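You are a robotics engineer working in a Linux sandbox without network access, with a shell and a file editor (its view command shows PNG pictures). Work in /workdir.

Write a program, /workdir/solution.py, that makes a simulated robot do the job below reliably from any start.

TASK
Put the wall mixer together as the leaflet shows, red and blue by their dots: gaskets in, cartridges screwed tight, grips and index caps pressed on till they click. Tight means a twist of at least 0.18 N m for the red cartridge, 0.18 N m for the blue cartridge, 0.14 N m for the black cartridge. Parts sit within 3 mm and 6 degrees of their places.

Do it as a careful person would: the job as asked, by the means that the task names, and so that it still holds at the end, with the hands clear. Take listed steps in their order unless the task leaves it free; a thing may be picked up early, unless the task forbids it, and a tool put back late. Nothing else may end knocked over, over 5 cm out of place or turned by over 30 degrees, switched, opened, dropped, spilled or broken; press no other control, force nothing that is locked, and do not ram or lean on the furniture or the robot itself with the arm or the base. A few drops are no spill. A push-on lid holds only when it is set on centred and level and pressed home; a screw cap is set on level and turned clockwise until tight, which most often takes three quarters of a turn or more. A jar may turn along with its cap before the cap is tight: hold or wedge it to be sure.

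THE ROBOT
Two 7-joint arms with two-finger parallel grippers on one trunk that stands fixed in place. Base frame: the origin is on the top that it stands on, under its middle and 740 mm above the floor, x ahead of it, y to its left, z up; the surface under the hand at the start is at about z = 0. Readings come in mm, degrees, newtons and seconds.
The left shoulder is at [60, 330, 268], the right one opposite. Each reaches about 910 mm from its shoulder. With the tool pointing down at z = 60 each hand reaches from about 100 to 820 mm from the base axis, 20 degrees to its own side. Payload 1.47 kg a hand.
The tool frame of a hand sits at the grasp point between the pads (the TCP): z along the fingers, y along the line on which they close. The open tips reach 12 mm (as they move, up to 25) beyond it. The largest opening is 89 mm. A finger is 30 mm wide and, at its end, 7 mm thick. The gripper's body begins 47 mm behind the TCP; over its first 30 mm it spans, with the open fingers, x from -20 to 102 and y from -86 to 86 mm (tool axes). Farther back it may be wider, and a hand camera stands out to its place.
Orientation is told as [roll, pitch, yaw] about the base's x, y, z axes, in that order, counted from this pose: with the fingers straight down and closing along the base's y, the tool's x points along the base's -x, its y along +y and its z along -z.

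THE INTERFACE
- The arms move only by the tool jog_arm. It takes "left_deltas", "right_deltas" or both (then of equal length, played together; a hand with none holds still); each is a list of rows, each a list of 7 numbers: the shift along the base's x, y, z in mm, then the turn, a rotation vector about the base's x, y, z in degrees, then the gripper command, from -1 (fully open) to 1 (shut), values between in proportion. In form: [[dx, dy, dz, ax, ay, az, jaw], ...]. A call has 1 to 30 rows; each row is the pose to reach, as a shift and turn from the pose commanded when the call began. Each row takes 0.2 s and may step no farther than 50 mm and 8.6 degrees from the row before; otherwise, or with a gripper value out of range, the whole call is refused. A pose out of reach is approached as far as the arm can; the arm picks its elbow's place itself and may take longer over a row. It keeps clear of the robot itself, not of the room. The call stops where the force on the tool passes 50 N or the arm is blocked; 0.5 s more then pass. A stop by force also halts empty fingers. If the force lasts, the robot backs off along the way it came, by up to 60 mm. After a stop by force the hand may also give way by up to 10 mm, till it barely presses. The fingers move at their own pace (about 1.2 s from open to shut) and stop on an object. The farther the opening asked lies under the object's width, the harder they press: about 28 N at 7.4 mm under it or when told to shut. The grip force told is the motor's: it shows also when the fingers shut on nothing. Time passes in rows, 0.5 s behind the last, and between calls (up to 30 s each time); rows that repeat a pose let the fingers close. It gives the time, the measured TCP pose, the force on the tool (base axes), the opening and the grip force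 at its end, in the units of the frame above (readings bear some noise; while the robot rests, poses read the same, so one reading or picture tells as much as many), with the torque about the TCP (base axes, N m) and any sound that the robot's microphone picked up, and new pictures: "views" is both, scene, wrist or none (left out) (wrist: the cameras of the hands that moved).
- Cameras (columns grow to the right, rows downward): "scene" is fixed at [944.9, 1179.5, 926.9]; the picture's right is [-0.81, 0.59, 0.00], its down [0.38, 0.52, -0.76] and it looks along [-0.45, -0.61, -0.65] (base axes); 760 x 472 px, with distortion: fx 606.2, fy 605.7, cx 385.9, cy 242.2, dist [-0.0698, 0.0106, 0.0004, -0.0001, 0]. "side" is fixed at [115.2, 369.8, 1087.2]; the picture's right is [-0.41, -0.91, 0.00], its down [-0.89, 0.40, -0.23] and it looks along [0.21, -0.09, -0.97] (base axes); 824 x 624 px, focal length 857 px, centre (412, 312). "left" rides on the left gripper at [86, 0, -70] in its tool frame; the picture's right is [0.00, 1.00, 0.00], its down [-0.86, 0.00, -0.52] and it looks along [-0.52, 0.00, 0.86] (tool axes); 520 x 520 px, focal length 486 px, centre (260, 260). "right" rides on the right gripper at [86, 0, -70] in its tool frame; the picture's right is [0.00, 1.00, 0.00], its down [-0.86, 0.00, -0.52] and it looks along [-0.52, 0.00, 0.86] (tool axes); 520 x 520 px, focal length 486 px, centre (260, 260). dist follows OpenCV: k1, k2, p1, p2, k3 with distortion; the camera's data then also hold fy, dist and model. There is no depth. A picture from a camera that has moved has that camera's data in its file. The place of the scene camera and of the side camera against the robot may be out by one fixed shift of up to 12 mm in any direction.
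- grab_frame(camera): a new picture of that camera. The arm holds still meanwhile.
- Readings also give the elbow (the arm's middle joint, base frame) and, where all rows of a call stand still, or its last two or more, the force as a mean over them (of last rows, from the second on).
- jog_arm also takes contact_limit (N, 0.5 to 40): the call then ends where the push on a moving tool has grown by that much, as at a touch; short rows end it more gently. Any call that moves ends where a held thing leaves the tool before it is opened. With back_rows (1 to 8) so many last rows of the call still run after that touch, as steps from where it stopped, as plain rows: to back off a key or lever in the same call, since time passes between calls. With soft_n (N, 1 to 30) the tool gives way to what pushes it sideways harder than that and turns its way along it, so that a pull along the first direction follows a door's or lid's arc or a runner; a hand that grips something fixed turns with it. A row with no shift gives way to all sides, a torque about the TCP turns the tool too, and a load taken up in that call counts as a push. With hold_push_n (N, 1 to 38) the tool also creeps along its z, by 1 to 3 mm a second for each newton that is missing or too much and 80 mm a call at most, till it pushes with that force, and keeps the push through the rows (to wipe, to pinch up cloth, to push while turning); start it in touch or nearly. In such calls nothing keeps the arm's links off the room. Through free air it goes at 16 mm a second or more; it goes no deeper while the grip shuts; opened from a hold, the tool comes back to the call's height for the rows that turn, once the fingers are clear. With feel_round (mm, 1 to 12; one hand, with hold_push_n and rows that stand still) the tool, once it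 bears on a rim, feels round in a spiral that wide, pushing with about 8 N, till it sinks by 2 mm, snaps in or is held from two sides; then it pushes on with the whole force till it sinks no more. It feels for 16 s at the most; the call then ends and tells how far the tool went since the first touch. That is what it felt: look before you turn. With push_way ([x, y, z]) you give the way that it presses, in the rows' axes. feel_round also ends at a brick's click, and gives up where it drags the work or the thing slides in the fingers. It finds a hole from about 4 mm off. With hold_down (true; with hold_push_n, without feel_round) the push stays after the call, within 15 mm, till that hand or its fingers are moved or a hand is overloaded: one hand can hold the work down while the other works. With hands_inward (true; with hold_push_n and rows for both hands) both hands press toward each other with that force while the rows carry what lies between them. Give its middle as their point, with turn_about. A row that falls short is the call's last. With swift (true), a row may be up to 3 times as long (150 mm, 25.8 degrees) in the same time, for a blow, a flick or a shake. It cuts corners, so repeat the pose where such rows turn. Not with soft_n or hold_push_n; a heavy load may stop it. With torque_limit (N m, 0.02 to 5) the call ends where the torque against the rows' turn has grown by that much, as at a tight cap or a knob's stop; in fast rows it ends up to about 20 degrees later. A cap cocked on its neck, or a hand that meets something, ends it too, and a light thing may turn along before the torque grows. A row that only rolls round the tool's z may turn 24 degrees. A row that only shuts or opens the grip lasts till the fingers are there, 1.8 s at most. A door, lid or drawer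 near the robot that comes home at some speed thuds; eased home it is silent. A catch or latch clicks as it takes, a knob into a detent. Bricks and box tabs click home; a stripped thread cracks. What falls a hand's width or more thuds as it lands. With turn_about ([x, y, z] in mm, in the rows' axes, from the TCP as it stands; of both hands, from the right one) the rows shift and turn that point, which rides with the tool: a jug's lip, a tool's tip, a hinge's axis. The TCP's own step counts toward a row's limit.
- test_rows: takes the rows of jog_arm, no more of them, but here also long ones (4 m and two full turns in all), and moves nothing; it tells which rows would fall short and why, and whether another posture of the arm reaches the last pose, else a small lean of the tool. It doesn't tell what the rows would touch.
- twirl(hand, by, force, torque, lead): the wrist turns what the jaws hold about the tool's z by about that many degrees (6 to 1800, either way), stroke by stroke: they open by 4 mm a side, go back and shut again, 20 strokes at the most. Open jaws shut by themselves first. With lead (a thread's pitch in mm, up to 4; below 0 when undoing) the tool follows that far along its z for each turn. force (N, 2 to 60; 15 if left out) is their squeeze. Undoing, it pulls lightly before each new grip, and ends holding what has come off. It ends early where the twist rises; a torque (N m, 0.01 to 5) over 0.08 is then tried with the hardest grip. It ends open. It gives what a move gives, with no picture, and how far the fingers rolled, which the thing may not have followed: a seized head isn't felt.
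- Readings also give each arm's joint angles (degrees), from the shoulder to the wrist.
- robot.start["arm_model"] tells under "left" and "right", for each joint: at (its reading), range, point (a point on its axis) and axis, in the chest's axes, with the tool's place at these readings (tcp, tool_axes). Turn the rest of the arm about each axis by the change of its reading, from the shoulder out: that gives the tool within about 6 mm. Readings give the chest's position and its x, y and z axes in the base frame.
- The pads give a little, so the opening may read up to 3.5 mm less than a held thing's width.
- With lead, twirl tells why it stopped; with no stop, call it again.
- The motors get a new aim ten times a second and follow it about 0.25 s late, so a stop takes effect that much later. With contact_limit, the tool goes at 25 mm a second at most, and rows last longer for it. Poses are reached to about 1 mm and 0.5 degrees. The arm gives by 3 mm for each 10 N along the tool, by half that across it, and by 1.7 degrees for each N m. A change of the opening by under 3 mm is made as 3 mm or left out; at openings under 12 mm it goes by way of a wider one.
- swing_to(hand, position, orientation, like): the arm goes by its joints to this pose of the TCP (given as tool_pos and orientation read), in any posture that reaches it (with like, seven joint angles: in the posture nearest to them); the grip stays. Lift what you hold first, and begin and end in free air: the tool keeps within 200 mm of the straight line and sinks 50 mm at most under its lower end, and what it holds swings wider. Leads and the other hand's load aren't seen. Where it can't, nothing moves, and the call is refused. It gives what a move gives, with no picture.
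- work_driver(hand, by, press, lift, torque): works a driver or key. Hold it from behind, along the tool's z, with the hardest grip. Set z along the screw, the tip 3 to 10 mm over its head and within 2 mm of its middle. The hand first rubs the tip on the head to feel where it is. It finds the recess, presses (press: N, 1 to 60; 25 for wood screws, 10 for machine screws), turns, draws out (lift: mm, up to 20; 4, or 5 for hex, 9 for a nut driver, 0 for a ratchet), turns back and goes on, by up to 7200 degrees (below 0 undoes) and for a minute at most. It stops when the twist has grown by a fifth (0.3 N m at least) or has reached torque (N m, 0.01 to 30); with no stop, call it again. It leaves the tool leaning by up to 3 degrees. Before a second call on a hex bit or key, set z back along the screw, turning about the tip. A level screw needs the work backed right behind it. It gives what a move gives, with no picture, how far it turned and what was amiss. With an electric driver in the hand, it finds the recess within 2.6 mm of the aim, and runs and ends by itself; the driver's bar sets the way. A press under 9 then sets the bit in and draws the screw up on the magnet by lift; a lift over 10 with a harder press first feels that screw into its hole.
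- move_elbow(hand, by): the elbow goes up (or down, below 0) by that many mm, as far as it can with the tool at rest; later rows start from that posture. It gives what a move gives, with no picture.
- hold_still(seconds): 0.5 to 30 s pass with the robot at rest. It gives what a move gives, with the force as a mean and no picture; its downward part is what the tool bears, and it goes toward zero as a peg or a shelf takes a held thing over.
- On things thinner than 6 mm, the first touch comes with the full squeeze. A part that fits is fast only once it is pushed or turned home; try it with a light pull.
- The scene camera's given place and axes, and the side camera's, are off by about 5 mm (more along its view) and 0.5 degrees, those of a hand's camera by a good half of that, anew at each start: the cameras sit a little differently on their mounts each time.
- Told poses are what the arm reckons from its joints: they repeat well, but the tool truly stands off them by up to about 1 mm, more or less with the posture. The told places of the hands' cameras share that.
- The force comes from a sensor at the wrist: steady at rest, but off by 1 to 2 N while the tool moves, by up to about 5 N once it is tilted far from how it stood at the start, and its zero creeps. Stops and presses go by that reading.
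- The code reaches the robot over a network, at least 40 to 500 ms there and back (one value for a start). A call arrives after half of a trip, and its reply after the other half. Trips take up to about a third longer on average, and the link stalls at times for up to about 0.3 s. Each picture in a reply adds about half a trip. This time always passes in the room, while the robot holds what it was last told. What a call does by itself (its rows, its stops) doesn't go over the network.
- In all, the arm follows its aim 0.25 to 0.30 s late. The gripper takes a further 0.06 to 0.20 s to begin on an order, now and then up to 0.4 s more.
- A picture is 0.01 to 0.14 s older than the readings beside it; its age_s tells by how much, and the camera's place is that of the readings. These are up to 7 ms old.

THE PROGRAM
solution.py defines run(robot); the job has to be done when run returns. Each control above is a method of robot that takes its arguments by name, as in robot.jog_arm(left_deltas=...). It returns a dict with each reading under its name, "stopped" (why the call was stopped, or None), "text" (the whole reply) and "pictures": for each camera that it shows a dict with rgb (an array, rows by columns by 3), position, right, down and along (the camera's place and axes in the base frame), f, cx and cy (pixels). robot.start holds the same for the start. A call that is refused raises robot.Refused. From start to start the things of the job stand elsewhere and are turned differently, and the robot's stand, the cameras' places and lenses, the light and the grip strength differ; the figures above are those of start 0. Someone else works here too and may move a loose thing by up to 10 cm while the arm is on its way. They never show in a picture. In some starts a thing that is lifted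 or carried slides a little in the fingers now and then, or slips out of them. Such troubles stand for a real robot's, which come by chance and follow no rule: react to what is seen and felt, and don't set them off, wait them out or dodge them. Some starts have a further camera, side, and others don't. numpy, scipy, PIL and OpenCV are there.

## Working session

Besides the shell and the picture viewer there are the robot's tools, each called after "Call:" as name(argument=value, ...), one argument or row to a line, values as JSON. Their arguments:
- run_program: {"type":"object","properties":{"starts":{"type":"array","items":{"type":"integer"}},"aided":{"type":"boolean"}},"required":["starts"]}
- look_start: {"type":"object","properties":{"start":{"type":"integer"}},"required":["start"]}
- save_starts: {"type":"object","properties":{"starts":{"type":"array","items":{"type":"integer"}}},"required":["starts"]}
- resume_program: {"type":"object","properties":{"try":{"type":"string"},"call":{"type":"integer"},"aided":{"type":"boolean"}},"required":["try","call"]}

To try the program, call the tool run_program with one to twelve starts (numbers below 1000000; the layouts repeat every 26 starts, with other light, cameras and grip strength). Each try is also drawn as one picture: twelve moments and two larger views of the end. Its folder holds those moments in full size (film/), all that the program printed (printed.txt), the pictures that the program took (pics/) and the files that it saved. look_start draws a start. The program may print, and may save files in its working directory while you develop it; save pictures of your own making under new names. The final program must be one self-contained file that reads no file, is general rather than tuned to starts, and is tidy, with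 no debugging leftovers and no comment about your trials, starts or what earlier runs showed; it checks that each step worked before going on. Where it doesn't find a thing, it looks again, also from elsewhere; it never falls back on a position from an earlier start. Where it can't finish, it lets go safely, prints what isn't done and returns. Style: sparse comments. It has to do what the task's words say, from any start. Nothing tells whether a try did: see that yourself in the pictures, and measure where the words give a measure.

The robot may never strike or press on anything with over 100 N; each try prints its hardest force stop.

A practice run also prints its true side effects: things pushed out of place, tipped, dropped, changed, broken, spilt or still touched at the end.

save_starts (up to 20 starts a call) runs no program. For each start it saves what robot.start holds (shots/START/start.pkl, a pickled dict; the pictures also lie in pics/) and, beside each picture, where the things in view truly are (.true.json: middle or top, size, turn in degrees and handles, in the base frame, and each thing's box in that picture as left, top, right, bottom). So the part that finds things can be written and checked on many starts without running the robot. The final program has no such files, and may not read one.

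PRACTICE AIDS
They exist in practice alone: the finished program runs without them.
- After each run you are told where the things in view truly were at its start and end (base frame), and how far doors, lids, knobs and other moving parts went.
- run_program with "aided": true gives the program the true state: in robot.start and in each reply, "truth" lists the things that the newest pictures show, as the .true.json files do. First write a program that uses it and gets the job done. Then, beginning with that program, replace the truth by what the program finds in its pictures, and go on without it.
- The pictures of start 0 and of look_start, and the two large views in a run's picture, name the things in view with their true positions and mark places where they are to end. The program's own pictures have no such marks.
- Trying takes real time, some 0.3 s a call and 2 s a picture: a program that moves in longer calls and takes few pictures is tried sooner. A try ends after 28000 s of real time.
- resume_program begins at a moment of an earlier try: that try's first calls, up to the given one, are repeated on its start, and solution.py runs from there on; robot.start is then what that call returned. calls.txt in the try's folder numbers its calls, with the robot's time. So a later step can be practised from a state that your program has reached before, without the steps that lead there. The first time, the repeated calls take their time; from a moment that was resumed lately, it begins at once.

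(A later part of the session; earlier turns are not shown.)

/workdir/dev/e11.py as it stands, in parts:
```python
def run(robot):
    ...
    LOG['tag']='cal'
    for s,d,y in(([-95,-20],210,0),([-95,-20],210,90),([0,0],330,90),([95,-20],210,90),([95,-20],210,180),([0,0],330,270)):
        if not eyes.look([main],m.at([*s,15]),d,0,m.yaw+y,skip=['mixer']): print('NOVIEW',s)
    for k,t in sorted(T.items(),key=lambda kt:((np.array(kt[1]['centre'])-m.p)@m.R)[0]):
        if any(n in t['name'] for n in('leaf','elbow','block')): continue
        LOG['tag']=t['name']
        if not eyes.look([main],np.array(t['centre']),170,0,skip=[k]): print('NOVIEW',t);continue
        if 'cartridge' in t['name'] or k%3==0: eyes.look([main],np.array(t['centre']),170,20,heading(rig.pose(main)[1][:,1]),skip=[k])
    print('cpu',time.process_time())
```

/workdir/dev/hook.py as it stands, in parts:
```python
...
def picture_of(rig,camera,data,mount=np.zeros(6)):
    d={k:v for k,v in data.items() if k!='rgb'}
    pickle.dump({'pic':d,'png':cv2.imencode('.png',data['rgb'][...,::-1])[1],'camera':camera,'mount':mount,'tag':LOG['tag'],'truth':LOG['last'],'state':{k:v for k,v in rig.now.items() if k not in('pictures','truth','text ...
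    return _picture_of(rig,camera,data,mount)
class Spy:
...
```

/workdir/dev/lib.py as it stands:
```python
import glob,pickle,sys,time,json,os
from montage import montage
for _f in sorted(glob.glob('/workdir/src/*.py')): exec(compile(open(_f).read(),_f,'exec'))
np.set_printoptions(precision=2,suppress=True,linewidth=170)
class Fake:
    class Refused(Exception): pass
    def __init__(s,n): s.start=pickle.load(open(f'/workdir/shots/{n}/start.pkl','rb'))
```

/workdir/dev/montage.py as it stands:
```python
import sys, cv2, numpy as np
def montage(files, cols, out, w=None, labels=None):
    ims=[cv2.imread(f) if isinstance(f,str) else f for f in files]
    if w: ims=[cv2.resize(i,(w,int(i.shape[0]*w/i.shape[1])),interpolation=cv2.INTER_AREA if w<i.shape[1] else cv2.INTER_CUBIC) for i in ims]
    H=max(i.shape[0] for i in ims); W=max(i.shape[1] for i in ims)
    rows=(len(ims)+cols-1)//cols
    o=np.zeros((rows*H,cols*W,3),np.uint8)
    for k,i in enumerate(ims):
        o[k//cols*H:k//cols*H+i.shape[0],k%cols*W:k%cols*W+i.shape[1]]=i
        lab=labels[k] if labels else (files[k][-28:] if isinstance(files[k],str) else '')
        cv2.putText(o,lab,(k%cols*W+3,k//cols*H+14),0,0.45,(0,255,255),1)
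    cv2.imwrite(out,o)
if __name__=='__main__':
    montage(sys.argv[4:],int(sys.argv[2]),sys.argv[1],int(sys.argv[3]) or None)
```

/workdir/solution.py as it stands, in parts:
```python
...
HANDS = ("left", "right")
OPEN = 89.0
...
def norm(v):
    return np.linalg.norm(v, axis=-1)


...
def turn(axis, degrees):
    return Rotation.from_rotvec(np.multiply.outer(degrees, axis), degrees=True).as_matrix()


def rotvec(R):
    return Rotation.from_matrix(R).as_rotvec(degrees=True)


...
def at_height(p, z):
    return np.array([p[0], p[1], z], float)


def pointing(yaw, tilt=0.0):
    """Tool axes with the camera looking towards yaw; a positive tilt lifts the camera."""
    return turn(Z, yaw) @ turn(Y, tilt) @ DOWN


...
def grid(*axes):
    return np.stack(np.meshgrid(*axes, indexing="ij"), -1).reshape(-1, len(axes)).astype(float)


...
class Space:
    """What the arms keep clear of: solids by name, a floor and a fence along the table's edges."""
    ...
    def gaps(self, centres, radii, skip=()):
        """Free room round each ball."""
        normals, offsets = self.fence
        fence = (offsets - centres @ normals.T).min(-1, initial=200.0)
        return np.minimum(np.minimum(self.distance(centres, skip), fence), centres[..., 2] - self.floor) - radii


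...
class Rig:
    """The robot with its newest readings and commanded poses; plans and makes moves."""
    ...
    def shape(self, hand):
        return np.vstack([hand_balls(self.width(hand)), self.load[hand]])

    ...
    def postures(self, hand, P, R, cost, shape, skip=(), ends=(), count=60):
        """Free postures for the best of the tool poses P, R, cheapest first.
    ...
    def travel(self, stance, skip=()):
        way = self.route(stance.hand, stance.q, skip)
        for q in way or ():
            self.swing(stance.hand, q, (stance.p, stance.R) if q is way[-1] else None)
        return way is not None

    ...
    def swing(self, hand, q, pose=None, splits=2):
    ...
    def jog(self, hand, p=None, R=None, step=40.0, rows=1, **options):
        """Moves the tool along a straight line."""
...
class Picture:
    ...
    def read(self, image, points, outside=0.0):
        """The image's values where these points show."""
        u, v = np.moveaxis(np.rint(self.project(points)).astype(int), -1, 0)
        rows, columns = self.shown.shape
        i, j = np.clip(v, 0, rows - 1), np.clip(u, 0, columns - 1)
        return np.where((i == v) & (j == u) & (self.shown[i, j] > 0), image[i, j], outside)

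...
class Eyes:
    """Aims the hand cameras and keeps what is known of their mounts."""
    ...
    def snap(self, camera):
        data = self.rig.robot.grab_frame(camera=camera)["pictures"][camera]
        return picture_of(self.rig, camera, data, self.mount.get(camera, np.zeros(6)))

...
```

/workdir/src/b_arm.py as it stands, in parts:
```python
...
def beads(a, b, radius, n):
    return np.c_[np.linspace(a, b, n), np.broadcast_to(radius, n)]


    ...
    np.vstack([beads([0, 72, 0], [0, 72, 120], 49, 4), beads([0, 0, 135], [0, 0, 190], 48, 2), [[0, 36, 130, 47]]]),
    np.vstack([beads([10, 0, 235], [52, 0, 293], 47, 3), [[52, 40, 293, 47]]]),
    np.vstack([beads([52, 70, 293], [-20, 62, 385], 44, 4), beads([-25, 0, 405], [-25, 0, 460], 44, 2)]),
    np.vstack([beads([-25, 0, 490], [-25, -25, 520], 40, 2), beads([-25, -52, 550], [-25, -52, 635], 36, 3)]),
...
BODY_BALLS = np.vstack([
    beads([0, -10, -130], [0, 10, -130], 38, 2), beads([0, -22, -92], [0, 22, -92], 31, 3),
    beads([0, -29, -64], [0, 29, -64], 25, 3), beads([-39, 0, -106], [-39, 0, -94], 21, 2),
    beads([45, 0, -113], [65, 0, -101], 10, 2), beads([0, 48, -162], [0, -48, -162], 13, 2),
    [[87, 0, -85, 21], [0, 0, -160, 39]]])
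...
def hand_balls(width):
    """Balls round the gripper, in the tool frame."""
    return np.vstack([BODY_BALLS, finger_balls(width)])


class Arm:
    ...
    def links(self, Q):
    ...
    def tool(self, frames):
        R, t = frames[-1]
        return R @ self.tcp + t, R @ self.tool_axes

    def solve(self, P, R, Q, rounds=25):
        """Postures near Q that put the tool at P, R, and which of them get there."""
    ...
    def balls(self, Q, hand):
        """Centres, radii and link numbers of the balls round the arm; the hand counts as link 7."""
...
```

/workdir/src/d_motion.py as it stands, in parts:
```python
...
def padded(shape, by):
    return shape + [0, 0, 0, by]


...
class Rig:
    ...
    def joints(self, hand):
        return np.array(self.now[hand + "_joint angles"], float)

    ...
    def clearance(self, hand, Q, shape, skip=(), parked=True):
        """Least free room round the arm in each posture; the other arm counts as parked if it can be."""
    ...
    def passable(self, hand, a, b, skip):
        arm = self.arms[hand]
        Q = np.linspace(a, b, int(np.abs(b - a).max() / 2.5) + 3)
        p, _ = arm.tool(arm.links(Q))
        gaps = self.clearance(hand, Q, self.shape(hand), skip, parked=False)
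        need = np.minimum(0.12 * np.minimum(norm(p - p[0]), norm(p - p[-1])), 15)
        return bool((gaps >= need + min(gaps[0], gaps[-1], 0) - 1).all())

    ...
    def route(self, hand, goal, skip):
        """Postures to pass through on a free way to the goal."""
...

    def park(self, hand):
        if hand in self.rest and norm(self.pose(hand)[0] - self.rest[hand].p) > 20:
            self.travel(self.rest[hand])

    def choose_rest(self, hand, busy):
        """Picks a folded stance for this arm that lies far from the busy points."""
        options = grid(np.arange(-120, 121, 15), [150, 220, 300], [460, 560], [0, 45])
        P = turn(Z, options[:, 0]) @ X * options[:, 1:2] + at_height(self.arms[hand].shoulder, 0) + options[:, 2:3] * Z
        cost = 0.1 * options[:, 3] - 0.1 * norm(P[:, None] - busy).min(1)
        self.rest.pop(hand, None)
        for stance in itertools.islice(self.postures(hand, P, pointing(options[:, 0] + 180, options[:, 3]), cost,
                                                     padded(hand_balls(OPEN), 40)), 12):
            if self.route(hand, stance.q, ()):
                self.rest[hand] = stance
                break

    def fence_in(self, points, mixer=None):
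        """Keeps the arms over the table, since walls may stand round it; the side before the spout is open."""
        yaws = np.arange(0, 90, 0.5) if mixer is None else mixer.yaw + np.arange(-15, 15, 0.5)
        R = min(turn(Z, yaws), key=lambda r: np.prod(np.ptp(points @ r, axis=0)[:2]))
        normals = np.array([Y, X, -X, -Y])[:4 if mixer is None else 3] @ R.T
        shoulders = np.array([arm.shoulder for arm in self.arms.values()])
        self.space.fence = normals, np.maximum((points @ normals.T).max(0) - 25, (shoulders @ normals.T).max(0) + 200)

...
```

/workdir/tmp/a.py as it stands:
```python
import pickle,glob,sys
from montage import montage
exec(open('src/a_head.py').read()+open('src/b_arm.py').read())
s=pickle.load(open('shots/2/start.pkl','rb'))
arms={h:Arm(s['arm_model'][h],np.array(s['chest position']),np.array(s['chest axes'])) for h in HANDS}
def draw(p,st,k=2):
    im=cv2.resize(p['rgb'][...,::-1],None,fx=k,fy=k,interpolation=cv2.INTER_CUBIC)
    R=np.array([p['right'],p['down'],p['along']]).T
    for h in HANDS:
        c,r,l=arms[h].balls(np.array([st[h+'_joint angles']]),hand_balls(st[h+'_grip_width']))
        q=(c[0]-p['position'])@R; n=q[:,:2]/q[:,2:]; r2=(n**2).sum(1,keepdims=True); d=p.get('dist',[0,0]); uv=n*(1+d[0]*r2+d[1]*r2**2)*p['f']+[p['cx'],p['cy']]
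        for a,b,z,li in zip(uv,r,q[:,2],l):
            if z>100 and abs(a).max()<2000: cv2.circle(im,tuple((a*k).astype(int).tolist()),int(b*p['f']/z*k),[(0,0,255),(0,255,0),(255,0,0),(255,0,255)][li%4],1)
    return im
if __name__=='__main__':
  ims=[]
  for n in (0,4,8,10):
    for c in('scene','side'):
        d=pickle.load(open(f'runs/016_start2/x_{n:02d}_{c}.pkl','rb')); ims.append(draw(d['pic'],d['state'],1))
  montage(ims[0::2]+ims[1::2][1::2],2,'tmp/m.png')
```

```bash
cd /workdir; grep -v '^  File\|^    \S\|^     ' runs/018_start35/printed.txt | head -30; grep -v "pic " runs/018_start26/printed.txt | head -32 | cut -c1-150
```

```text
   1 jog_a l [318.7, -31.6, 420.0] [0, 0, 0] q [49, -4, 6, 90, 0, 94, -126]  F [0.0, 0.1, -0.1] w 88.9 0.1  
   3 jog_a r [68.3, -730.0, 419.5] [0, 0, 0] q [-78, -13, -9, 99, -2, 94, 93]  F [0.1, -0.2, -0.1] w 88.9 0.1  
   6 swing l [204.8, 369.1, 560.3] [0, 0, -165] q [-66, -42, 14, 88, 13, 133, -32]  dq 2 F [0.2, 0.0, 0.3] w 88.9 0.1  
   8 swing r [331.2, -349.7, 414.6] [0, 31, 40] q [10, -16, 1, 104, -16, 119, 146]  dq 2 F [-0.1, 0.0, -0.1] w 88.9 0.0  
   pic 4 first
MIXER [ 289.7773239  -348.14324778    0.        ] -90.07199705237751
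   !! REFUSED swing_to it found no way there; nothing moved {'position': [141.0, 15.0, 414.0], 'like': [90.0, -1.0, -1.0, 87.0, -18.0, 119.0, 144.0]}
   11 swing r [312.7, -145.3, 416.8] [0, 31, 80] q [47, -9, 3, 96, -17, 119, 144]  dq 3 F [0.2, 0.1, -0.1] w 88.9 0.1  
   !! REFUSED swing_to it found no way there; nothing moved {'position': [141.0, 15.0, 414.0], 'like': [90.0, -1.0, -1.0, 87.0, -18.0, 119.0, 144.0]}
   12 swing r [244.2, -51.5, 416.8] [0, 31, 100] q [68, -5, 2, 92, -17, 119, 144]  dq 1 F [-0.1, 0.0, 0.1] w 88.9 0.1  
   !! REFUSED swing_to it found no way there; nothing moved {'position': [141.0, 15.0, 414.0], 'like': [90.0, -1.0, -1.0, 87.0, -18.0, 119.0, 144.0]}
Traceback (most recent call last):
Refused: it found no way there; nothing moved

During handling of the above exception, another exception occurred:

Traceback (most recent call last):
Refused: it found no way there; nothing moved

During handling of the above exception, another exception occurred:

Traceback (most recent call last):
Refused: it found no way there; nothing moved

During handling of the above exception, another exception occurred:

Traceback (most recent call last):
<run_path>.Failed: the arm cannot get there (it found no way there; nothing moved)
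   1 jog_a l [375.2, 423.0, 419.7] [0, 0, 0] q [-44, -28, 18, 110, 9, 97, 154]  F [0.0, 0.3, -0.4] w 88.9 0.1  
   3 jog_a r [462.7, 13.3, 420.3] [0, 0, 0] q [31, 15, 12, 66, -3, 99, -138]  F [-0.1, -0.2, -0.3] w 88.9 0.1  
   6 swing r [389.0, -138.6, 428.9] [5, 0, -80] q [28, -20, 2, 105, -1, 90, -70]  dq 3 F [-0.2, -0.2, 0.0] w 88.9 0.2  
   8 swing r [204.4, -369.0, 459.5] [0, 0, 165] q [-14, -53, 0, 117, 0, 116, 0]  dq 1 F [-0.2, -0.1, -0.1] w 88.9 0.0  
   10 swing l [438.8, 291.5, 414.0] [0, 31, -40] q [17, 7, -2, 78, -15, 123, 150]  dq 1 F [0.5, 0.2, 1.1] w 88.9 0.0  
MIXER [379.72900599 253.93280381   0.        ] -135.12812064679255
   12 swing r [204.7, -368.5, 560.4] [0, 0, 165] q [-14, -39, 0, 89, 0, 129, 0]  dq 1 F [-0.3, -0.1, 0.1] w 88.9 0.2  
   14 swing l [541.5, 545.2, 414.4] [0, 31, -60] q [-5, 19, -7, 66, -28, 104, 104]  dq 2 F [0.4, 0.1, 1.3] w 88.9 0.0  
   16 swing l [672.8, 374.1, 414.5] [0, 31, -120] q [11, 17, -6, 72, -27, 78, 68]  dq 0 F [0.1, 0.2, 1.0] w 88.9 0.1  
   19 swing l [540.6, 210.4, 414.1] [0, 31, -180] q [21, -19, -3, 117, -12, 52, 23]  dq 1 F [0.2, 0.3, 0.0] w 88.9 0.1  
   20 swing l [392.3, 80.0, 413.8] [0, 31, 140] q [35, -35, 1, 130, 3, 54, -5]  dq 1 F [-0.2, -0.7, -0.7] w 88.9 0.0  
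   22 swing l [218.4, -10.1, 414.3] [0, 31, 120] q [66, -43, 1, 134, -3, 58, 8]  dq 2 F [0.3, -0.2, -0.6] w 88.9 0.0  
   25 swing l [87.3, 160.3, 414.0] [0, 31, 60] q [34, -70, -2, 138, 30, 107, -76]  dq 0 F [-0.2, -1.4, -0.4] w 88.9 0.0  
   26 swing l [197.0, 328.1, 414.6] [0, 32, 100] q [15, -70, -23, 134, 9, 106, -72]  dq 1 F [-0.2, -0.3, -0.7] w 88.9 0.0  
   29 swing l [310.3, 417.6, 414.2] [0, 31, -160] q [-18, -65, 0, 143, -1, 72, 1]  dq 0 F [0.2, 0.3, 0.5] w 88.9 0.1  
   32 swing l [443.9, 352.7, 124.5] [0, 0, -120] q [-3, -7, 0, 144, 0, 44, 56]  dq 0 F [0.2, -0.2, -0.1] w 88.9 0.1  
   35 swing l [417.4, 349.1, 124.4] [0, 0, -40] q [-5, -12, 2, 149, 1, 44, 136]  dq 2 F [-0.2, -0.4, 0.0] w 88.9 0.0  
   37 swing l [316.5, 307.7, 227.1] [0, 0, -40] q [4, -44, 0, 154, 0, 71, 144]  dq 1 F [0.4, -0.3, 0.4] w 88.9 0.2  
   39 swing l [288.6, 219.0, 123.5] [0, 0, -60] q [25, -36, 1, 167, 1, 49, 146]  dq 1 F [0.2, -0.3, 0.3] w 88.9 0.1  
   45 swing l [282.8, 188.2, 123.5] [0, 0, 40] q [33, -34, 0, 166, 0, 48, -107]  dq 1 F [0.0, 0.0, 0.3] w 88.9 0.1  
   48 swing l [443.5, 200.7, 226.9] [0, 0, 140] q [17, -12, 1, 130, 0, 62, -22]  dq 1 F [0.1, 0.0, 0.1] w 88.9 0.2  
   50 swing l [598.1, 659.8, 79.4] [0, 0, 160] q [-32, 40, 0, 84, 0, 56, -51]  dq 1 F [0.2, 0.0, -0.7] w 88.9 0.0  
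   51 swing l [664.7, 548.7, 79.5] [0, 0, 140] q [-20, 43, 1, 80, -1, 57, -60]  dq 1 F [0.2, -0.3, -0.7] w 88.9 0.1  
   53 swing l [711.9, 389.5, 88.0] [0, 0, 120] q [-6, 45, 0, 75, 0, 60, -65]  dq 1 F [0.2, 0.0, -0.5] w 88.9 0.0  
   57 swing l [693.8, 380.2, 85.8] [0, 15, -160] q [-1, 32, -3, 102, -5, 32, 20]  dq 1 F [0.1, 0.1, 0.1] w 88.9 0.2  
   59 swing l [405.8, 496.9, 95.0] [0, 0, -100] q [-21, -3, -5, 145, -1, 38, 55]  dq 5 F [0.3, 0.0, 0.3] w 88.9 0.0  
   62 swing l [406.4, 497.2, 94.6] [0, 0, -20] q [-23, -3, -3, 145, 0, 38, 135]  dq 3 F [0.1, -0.3, -0.1] w 88.9 0.1  
   64 swing l [511.5, 383.3, 88.1] [0, 0, -80] q [-6, 9, -1, 131, 0, 40, 94]  dq 1 F [0.0, 0.0, 0.1] w 88.9 0.2  
   66 swing l [531.5, 384.3, 85.4] [0, 15, 0] q [12, 24, -20, 110, 7, 62, 169]  dq 1 F [0.3, -0.7, 0.2] w 88.9 0.2  
   68 swing l [414.6, 433.2, 107.2] [0, 0, -20] q [-16, -8, 0, 148, 0, 40, 144]  dq 0 F [-0.3, -0.1, 0.2] w 88.9 0.0  
   74 swing l [417.8, 452.4, 103.9] [0, 15, 80] q [-18, 0, -7, 138, 16, 52, -136]  dq 12 F [0.0, -0.5, -0.5] w 88.9 0.0  
   77 swing l [352.7, 451.7, 95.0] [0, 0, 120] q [-22, -16, -1, 158, -1, 38, -82]  dq 1 F [0.0, -0.2, -0.3] w 88.9 0.0  
```

```bash
cd /workdir && cat > dev/e12.py <<'E'
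def run(robot):
    robot=Spy(robot);rig=Rig(robot);eyes=Eyes(rig)
    for h in HANDS: rig.jog(h,at_height(rig.aim[h][0],420))
    rig.swing('left',np.array([-66., -42, 14, 88, 13, 133, -32]))
    rig.swing('right',np.array([10., -16, 1, 104, -16, 119, 146]))
    rig.swing('right',np.array([68., -5, 2, 92, -17, 119, 144]))
    def test(h,p,R,n=12):
        p0,R0=rig.aim[h];c=np.r_[p-p0,rotvec(R@R0.T)]
        r=robot.r.test_rows(**{h+'_deltas':[(c*(i+1)/n).tolist()+[-1] for i in range(n)]});print('TEST',r['text'],list(r))
    test('right',np.array([141.,15,414]),pointing(120,31))
    rig.swing('left',np.array([0., -20, 0, 100, 0, 100, 0]))
    test('right',np.array([141.,15,414]),pointing(120,31))
    test('right',np.array([0.,0,414]),pointing(120,31),25)
    def to(h,p,R):
        s=next(rig.postures(h,np.array([p],float),R[None],np.zeros(1),rig.shape(h)));rig.travel(s)
    to('right',[520,-200,420],pointing(140,-50));eyes.snap('right')
    to('right',[330,-430,420],pointing(120,-70));eyes.snap('right')
    to('left',[330,430,420],pointing(230,-70));eyes.snap('left')
E
cat src/*.py dev/hook.py dev/e12.py > solution.py; cat >> dev/lib.py <<'E'
class FakeRig(Rig):
    def __init__(s,state):
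        s.now=state;s.space=Space()
        if not hasattr(FakeRig,'A'): FakeRig.A=Rig(Fake(0)).arms
        s.arms=FakeRig.A
def load(f,mount=None):
    d=pickle.load(open(f,'rb'));data=dict(d['pic']);data['rgb']=cv2.imdecode(d['png'],1)[...,::-1]
    rig=FakeRig(d['state']);p=picture_of(rig,d['camera'],data,d['mount'] if mount is None else mount)
    p.tag,p.truth,p.camera,p.rig,p.file=d['tag'],d['truth'],d['camera'],rig,f;p.bgr=np.ascontiguousarray(data['rgb'][...,::-1]);return p
def tagof(f): return pickle.load(open(f,'rb'))['tag']
E
```

```text
(no output)
```

Call:
run_program(
  starts=[35],
  aided=true,
)

```text
start 35: the program ran to its end; ended at 20 s after 15 calls; force stops 0; side effects: none; picture: runs/019_start35/film.png
truly, at the start (base frame, mm): fibre gasket middle [120.0, -135.0, 20.0], turned -100.0 degrees; chrome sleeve middle [81.0, -465.0, 16.0], turned 65.0 degrees; fibre gasket middle [107.0, -203.0, 20.0], turned -100.0 degrees; chrome sleeve middle [202.0, -481.0, 16.0], turned -33.0 degrees; chrome sleeve middle [351.0, -575.0, 16.0], turned 22.0 degrees; red cartridge middle [378.0, -261.0, 16.0], turned 21.0 degrees; red banded grip middle [401.0, -718.0, 15.0], turned 137.0 degrees; red index cap middle [24.0, -82.0, 5.0], turned 47.0 degrees; blue cartridge middle [295.0, -157.0, 13.0], turned -126.0 degrees; blue banded grip middle [238.0, -557.0, 15.0], turned -140.0 degrees; blue index cap middle [238.0, -1.0, 5.0], turned 65.0 degrees; black cartridge middle [360.0, -154.0, 13.0], turned 98.0 degrees; black diverter grip middle [216.0, -635.0, 14.0], turned -121.0 degrees; cartridge block middle [139.0, -174.0, 11.0], turned -100.0 degrees
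truly, at the end (base frame, mm): fibre gasket middle [120.0, -135.0, 20.0], turned -100.0 degrees; fibre gasket middle [107.0, -203.0, 20.0], turned -100.0 degrees; chrome sleeve middle [351.0, -575.0, 16.0], turned 22.0 degrees; red cartridge middle [378.0, -261.0, 16.0], turned 21.0 degrees; red banded grip middle [401.0, -718.0, 15.0], turned 137.0 degrees; red index cap middle [24.0, -82.0, 5.0], turned 47.0 degrees; blue cartridge middle [295.0, -157.0, 13.0], turned -126.0 degrees; blue banded grip middle [238.0, -557.0, 15.0], turned -140.0 degrees; blue index cap middle [238.0, -1.0, 5.0], turned 65.0 degrees; black cartridge middle [360.0, -154.0, 13.0], turned 98.0 degrees; black diverter grip middle [216.0, -635.0, 14.0], turned -121.0 degrees; wall mixer leaflet middle [556.0, -487.0, 133.0], turned -90.0 degrees
   1 jog_a l [318.7, -31.7, 419.2] [0, 0, 0] q [49, -4, 6, 90, 0, 94, -126]  F [0.1, -0.1, 0.1] w 88.9 0.1  
   2 jog_a r [68.2, -729.9, 419.3] [0, 0, 0] q [-78, -13, -9, 99, -2, 94, 93]  F [-0.2, 0.0, -0.1] w 88.9 0.1  
   5 swing l [208.8, 368.7, 558.9] [1, 0, -165] q [-66, -42, 14, 88, 13, 133, -32]  dq 0 F [0.1, 0.1, -0.2] w 88.9 0.1  
   8 swing r [332.5, -346.7, 409.1] [1, 31, 41] q [10, -16, 1, 104, -16, 119, 146]  dq 0 F [0.1, 0.1, -0.2] w 88.9 0.0  
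   10 swing r [239.6, -49.7, 416.3] [0, 30, 101] q [67, -5, 3, 92, -17, 119, 144]  dq 1 F [0.2, 0.1, 0.0] w 88.9 0.0  
TEST right hand would fall short: row 10, 11, 12 (row 10: the arm would meet the other arm; short by 4.0 mm and 1.0 degrees; no clear posture reaches the last pose from here; it does with the tool turned by [-6.0, 11.0, -8.0] degrees about the base axes) ['stopped', 'text', 'right hand would fall short', 'truth', 'pictures']
   12 swing l [409.4, 330.2, 449.8] [0, 0, 180] q [0, -20, 0, 100, 0, 100, 0]  dq 0 F [0.4, 0.3, 0.1] w 88.9 0.0  
TEST every row is in reach ['stopped', 'text', 'every row is in reach', 'truth', 'pictures']
TEST right hand would fall short: row 24, 25 (row 24: the arm would meet the robot's body; short by 7.0 mm and 1.0 degrees; no clear posture reaches the last pose from here; it does with the tool turned by [-6.0, 11.0, -8.0] degrees about the base axes) ['stopped', 'text', 'right hand would fall short', 'truth', 'pictures']
   15 swing r [520.2, -200.6, 419.9] [0, -50, 140] q [-6, 38, 8, 41, 38, 135, 61]  dq 1 F [-0.3, -0.3, -0.3] w 88.9 0.2  
   pic 0 
   18 swing r [331.1, -429.6, 420.2] [0, -70, 120] q [-41, 10, -1, 90, 31, 145, 33]  dq 2 F [-0.2, 0.1, -0.3] w 88.9 0.0  
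   pic 1 
   20 swing l [330.4, 429.9, 420.1] [-1, -70, -129] q [-36, 14, 0, 84, 25, 149, 26]  dq 1 F [-0.1, -0.7, 0.2] w 88.9 0.0  
   pic 2
```

```bash
cd /workdir && python3 dev/montage.py tmp/m.png 3 520 $(ls runs/019_start35/pics/*.png | grep -v 000_)
```

```text
(no output)
```

View /workdir/tmp/m.png

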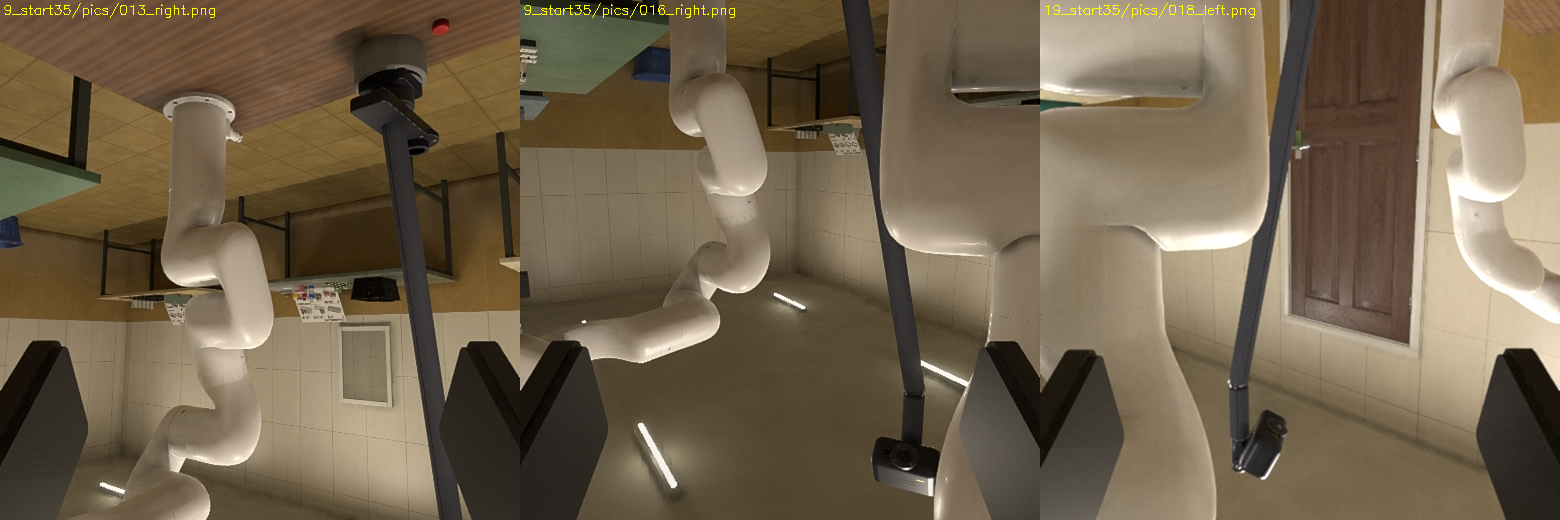

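```bash
cd /workdir && cat > tmp/b.py <<'E'
import sys; sys.path.insert(0,'tmp')
from a import draw
from lib import *
ims=[]
for n in range(3):
    d=pickle.load(open(f'runs/019_start35/x_{n:03d}.pkl','rb'));d['pic']['rgb']=cv2.imdecode(d['png'],1)[...,::-1];ims.append(draw(d['pic'],d['state'],1)[::-1,::-1])
montage(ims,3,'tmp/m.png')
rig=Rig(Fake(9));a=rig.arms['right'];q=np.array([[67., -5, 3, 92, -17, 119, 144]]);(p0,),(R0,)=a.tool(a.links(q))
for ql,p1,f in(([-66, -42, 14, 88, 13, 133, -32],[141,15,414],9.6/12),([0,-20,0,100,0,100,0],[0,0,414],23.3/25)):
    rig.now['left_joint angles']=ql
    Q,ok=a.solve(p0+(p1-p0)*f,Rotation.from_rotvec(f*rotvec(pointing(120,31)@R0.T),degrees=True).as_matrix()@R0,q)
    print(ok,Q,rig.clearance('right',Q,hand_balls(89)))
E
./py tmp/b.py
```

```text
[ True] [[ 74.35  -2.13  10.97  89.16 -17.11 119.02 144.13]] [-75.34]
[ True] [[ 81.37  -0.97  22.58  86.93  -8.66 123.77 162.24]] [-33.84]
```

View /workdir/tmp/m.png

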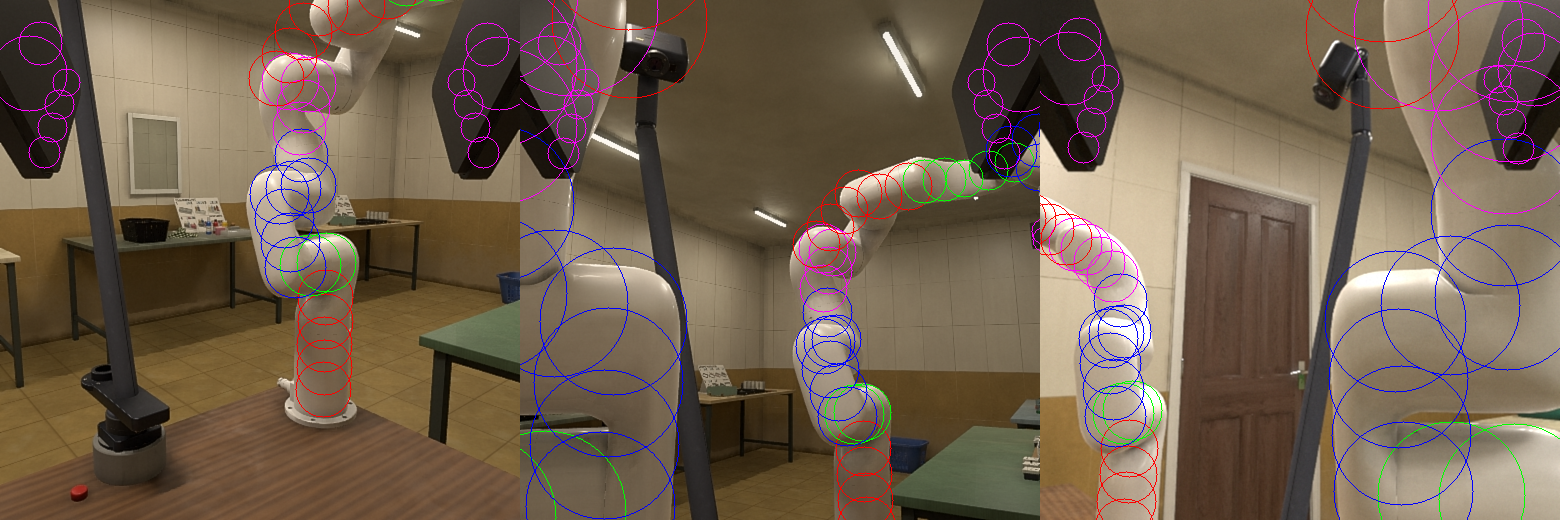

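```bash
cd /workdir && python3 - <<'E'
s=open('src/b_arm.py').read()
s=s.replace("[[52, 40, 293, 47]]","[[52, -40, 293, 47]]").replace("beads([52, 70, 293], [-20, 62, 385], 44, 4), beads([-25, 0, 405], [-25, 0, 460], 44, 2)","beads([52, -66, 293], [-22, -60, 380], 46, 4), beads([-25, 0, 390], [-25, 0, 450], 45, 2)")
open('src/b_arm.py','w').write(s)
s=open('src/d_motion.py').read()
s=s.replace("need + min(gaps[0], gaps[-1], 0) - 1)","need + np.linspace(min(gaps[0], 0), 0, len(Q)) - 1)")
a=s.index("    def park(");b=s.index("    def fence_in")
s=s[:a]+'''    def park(self, hand):
        rest = self.rest.get(hand)
        if rest and np.abs(self.joints(hand) - rest.q).max() > 3 and self.travel(rest):
            self.rest[hand] = rest._replace(q=self.joints(hand))

    def choose_rest(self, hand, busy):
        """Picks a folded stance for this arm that keeps it far from the busy points."""
        arm, options = self.arms[hand], grid(np.arange(-120, 121, 20), [200, 300], [460, 560])
        P = turn(Z, options[:, 0]) @ X * options[:, 1:2] + at_height(arm.shoulder, 0) + options[:, 2:] * Z
        stances = self.postures(hand, P, pointing(options[:, 0] + 180), np.zeros(len(P)), padded(hand_balls(OPEN), 30))

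        def nuisance(stance):
            (centres,), _, link = arm.balls(stance.q[None], BODY_BALLS)
            return stance.cost - 0.2 * norm(centres[link >= 3, None] - busy).min()

        self.rest.pop(hand, None)
        for stance in sorted(stances, key=nuisance)[:8]:
            if self.route(hand, stance.q, ()):
                self.rest[hand] = stance
                break

'''+s[b:]
open('src/d_motion.py','w').write(s)
s=open('dev/e11.py').read()
s=s.replace("    print('cpu',time.process_time())","    print('cpu',time.process_time());print('.\\n'*1500)")
s=s.replace("print('.\\n'*1500)","print(' '*2500+'.')")
open('dev/e11.py','w').write(s)
E
./py tmp/b.py; cat src/*.py dev/hook.py dev/e11.py > solution.py
```

```text
[ True] [[ 74.35  -2.13  10.97  89.16 -17.11 119.02 144.13]] [-22.14]
[ True] [[ 81.37  -0.97  22.58  86.93  -8.66 123.77 162.24]] [-33.84]
```

Call:
run_program(
  starts=[27,28,29,30,31,32,33,35,36,38,39,40],
  aided=true,
)

```text
start 27: the program ran to its end; ended at 121 s after 77 calls; force stops 0; side effects: none; picture: runs/020_start27/film.png
truly, at the start (base frame, mm): fibre gasket middle [212.0, -53.0, 20.0], turned -90.0 degrees; chrome sleeve middle [156.0, -327.0, 16.0], turned 150.0 degrees; fibre gasket middle [212.0, -123.0, 20.0], turned -90.0 degrees; chrome sleeve middle [68.0, -541.0, 16.0], turned 136.0 degrees; chrome sleeve middle [157.0, -530.0, 16.0], turned -60.0 degrees; red cartridge middle [287.0, -194.0, 15.0], turned 93.0 degrees; red banded grip middle [368.0, -763.0, 15.0], turned 140.0 degrees; red index cap middle [131.0, -5.0, 5.0], turned -22.0 degrees; blue cartridge middle [447.0, -158.0, 13.0], turned 11.0 degrees; blue banded grip middle [370.0, -511.0, 15.0], turned 31.0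 degrees; blue index cap middle [374.0, -20.0, 5.0], turned -100.0 degrees; black cartridge middle [353.0, -94.0, 13.0], turned -37.0 degrees; black diverter grip middle [249.0, -609.0, 14.0], turned 8.0 degrees; wall mixer leaflet middle [570.0, -426.0, 133.0], turned -84.0 degrees; cartridge block middle [238.0, -88.0, 11.0], turned -90.0 degrees; pipe elbow middle [640.0, 210.0, 24.0], turned 120.0 degrees
truly, at the end (base frame, mm): fibre gasket middle [212.0, -53.0, 20.0], turned -90.0 degrees; chrome sleeve middle [156.0, -327.0, 16.0], turned 150.0 degrees; fibre gasket middle [212.0, -123.0, 20.0], turned -90.0 degrees; chrome sleeve middle [68.0, -541.0, 16.0], turned 136.0 degrees; chrome sleeve middle [157.0, -530.0, 16.0], turned -60.0 degrees; red cartridge middle [287.0, -194.0, 15.0], turned 93.0 degrees; red banded grip middle [368.0, -763.0, 15.0], turned 140.0 degrees; red index cap middle [131.0, -5.0, 5.0], turned -22.0 degrees; blue cartridge middle [447.0, -158.0, 13.0], turned 11.0 degrees; blue banded grip middle [370.0, -511.0, 15.0], turned 31.0 degrees; blue index cap middle [374.0, -20.0, 5.0], turned -100.0 degrees; black cartridge middle [353.0, -94.0, 13.0], turned -37.0 degrees; black diverter grip middle [249.0, -609.0, 14.0], turned 8.0 degrees; wall mixer leaflet middle [570.0, -426.0, 133.0], turned -84.0 degrees
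                                                                                                                                                                                                                                                                                                                                                                                                                                                                                                                                                                                                                                                                                                                                                                                                                                                                                                                                                                                                                                                                                                                                                                                                                                                                                                                                                                                                                                                                                                                                                                                                                                                                                                                                                                                                                                                                                                                                                                                                                                                                                                                                                                                                                                                                                                                                                                                                                                                                                                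                                                                                                  .

start 28: the program ran to its end; ended at 141 s after 81 calls; force stops 0; side effects: none; picture: runs/020_start28/film.png
truly, at the start (base frame, mm): fibre gasket middle [660.0, -278.0, 20.0], turned 148.0 degrees; chrome sleeve middle [470.0, -167.0, 16.0], turned -6.0 degrees; fibre gasket middle [601.0, -241.0, 20.0], turned 148.0 degrees; chrome sleeve middle [405.0, 16.0, 16.0], turned -140.0 degrees; chrome sleeve middle [58.0, -176.0, 16.0], turned 146.0 degrees; red cartridge middle [544.0, -383.0, 15.0], turned -42.0 degrees; red banded grip middle [218.0, -82.0, 15.0], turned 124.0 degrees; red index cap middle [710.0, -479.0, 5.0], turned -38.0 degrees; blue cartridge middle [642.0, -523.0, 13.0], turned 177.0 degrees; blue banded grip middle [189.0, -277.0, 15.0], turned -25.0 degrees; blue index cap middle [667.0, -621.0, 5.0], turned 109.0 degrees; black cartridge middle [591.0, -428.0, 13.0], turned -10.0 degrees; black diverter grip middle [325.0, -86.0, 14.0], turned 172.0 degrees; wall mixer leaflet middle [317.0, -561.0, 133.0], turned 151.0 degrees; cartridge block middle [617.0, -281.0, 11.0], turned 148.0 degrees
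truly, at the end (base frame, mm): fibre gasket middle [660.0, -278.0, 20.0], turned 148.0 degrees; chrome sleeve middle [470.0, -167.0, 16.0], turned -6.0 degrees; fibre gasket middle [601.0, -241.0, 20.0], turned 148.0 degrees; chrome sleeve middle [405.0, 16.0, 16.0], turned -140.0 degrees; chrome sleeve middle [58.0, -176.0, 16.0], turned 146.0 degrees; red cartridge middle [544.0, -383.0, 15.0], turned -42.0 degrees; red banded grip middle [218.0, -82.0, 15.0], turned 124.0 degrees; red index cap middle [710.0, -479.0, 5.0], turned -38.0 degrees; blue cartridge middle [642.0, -523.0, 13.0], turned 177.0 degrees; blue banded grip middle [246.0, -325.0, 15.0], turned -26.0 degrees; blue index cap middle [667.0, -621.0, 5.0], turned 109.0 degrees; black cartridge middle [591.0, -428.0, 13.0], turned -10.0 degrees; black diverter grip middle [325.0, -86.0, 14.0], turned 172.0 degrees
                                                                                                                                                                                                                                                                                                                                                                                                                                                                                                                                                                                                                                                                                                                                                                                                                                                                                                                                                                                                                                                                                                                                                                                                                                                                                                                                                                                                                                                                                                                                                             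                                                                                                                                                                                                                                                                                                                                                                                                                                                                                                                                                                                                                                                                                                                                                                                                                                                                                                                                                                                                                                     .

start 29: the program ran to its end; ended at 131 s after 78 calls; force stops 0; side effects: none; picture: runs/020_start29/film.png
truly, at the start (base frame, mm): fibre gasket middle [161.0, -99.0, 20.0], turned -122.0 degrees; chrome sleeve middle [111.0, -449.0, 16.0], turned 90.0 degrees; fibre gasket middle [123.0, -158.0, 20.0], turned -122.0 degrees; chrome sleeve middle [82.0, -520.0, 16.0], turned -151.0 degrees; chrome sleeve middle [186.0, -437.0, 16.0], turned -68.0 degrees; red cartridge middle [338.0, -187.0, 13.0], turned -129.0 degrees; red banded grip middle [269.0, -742.0, 15.0], turned 104.0 degrees; red index cap middle [314.0, 30.0, 5.0], turned -88.0 degrees; blue cartridge middle [353.0, -78.0, 13.0], turned 54.0 degrees; blue banded grip middle [340.0, -555.0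, 15.0], turned -45.0 degrees; blue index cap middle [352.0, -20.0, 5.0], turned 123.0 degrees; black cartridge middle [189.0, -158.0, 32.0], turned -88.0 degrees; black diverter grip middle [194.0, -636.0, 14.0], turned 95.0 degrees; pipe elbow middle [640.0, 210.0, 24.0], turned 120.0 degrees; cartridge block middle [164.0, -143.0, 11.0], turned -122.0 degrees; wall mixer leaflet middle [517.0, -392.0, 133.0], turned -92.0 degrees
truly, at the end (base frame, mm): fibre gasket middle [161.0, -99.0, 20.0], turned -122.0 degrees; chrome sleeve middle [111.0, -449.0, 16.0], turned 90.0 degrees; fibre gasket middle [123.0, -158.0, 20.0], turned -122.0 degrees; chrome sleeve middle [82.0, -520.0, 16.0], turned -151.0 degrees; chrome sleeve middle [186.0, -437.0, 16.0], turned -68.0 degrees; red cartridge middle [338.0, -187.0, 13.0], turned -129.0 degrees; red banded grip middle [269.0, -742.0, 15.0], turned 104.0 degrees; red index cap middle [314.0, 30.0, 5.0], turned -88.0 degrees; blue cartridge middle [353.0, -78.0, 13.0], turned 54.0 degrees; blue banded grip middle [349.0, -651.0, 15.0], turned -42.0 degrees; blue index cap middle [352.0, -20.0, 5.0], turned 123.0 degrees; black cartridge middle [189.0, -158.0, 32.0], turned -88.0 degrees; black diverter grip middle [194.0, -636.0, 14.0], turned 95.0 degrees; wall mixer leaflet middle [517.0, -392.0, 133.0], turned -92.0 degrees
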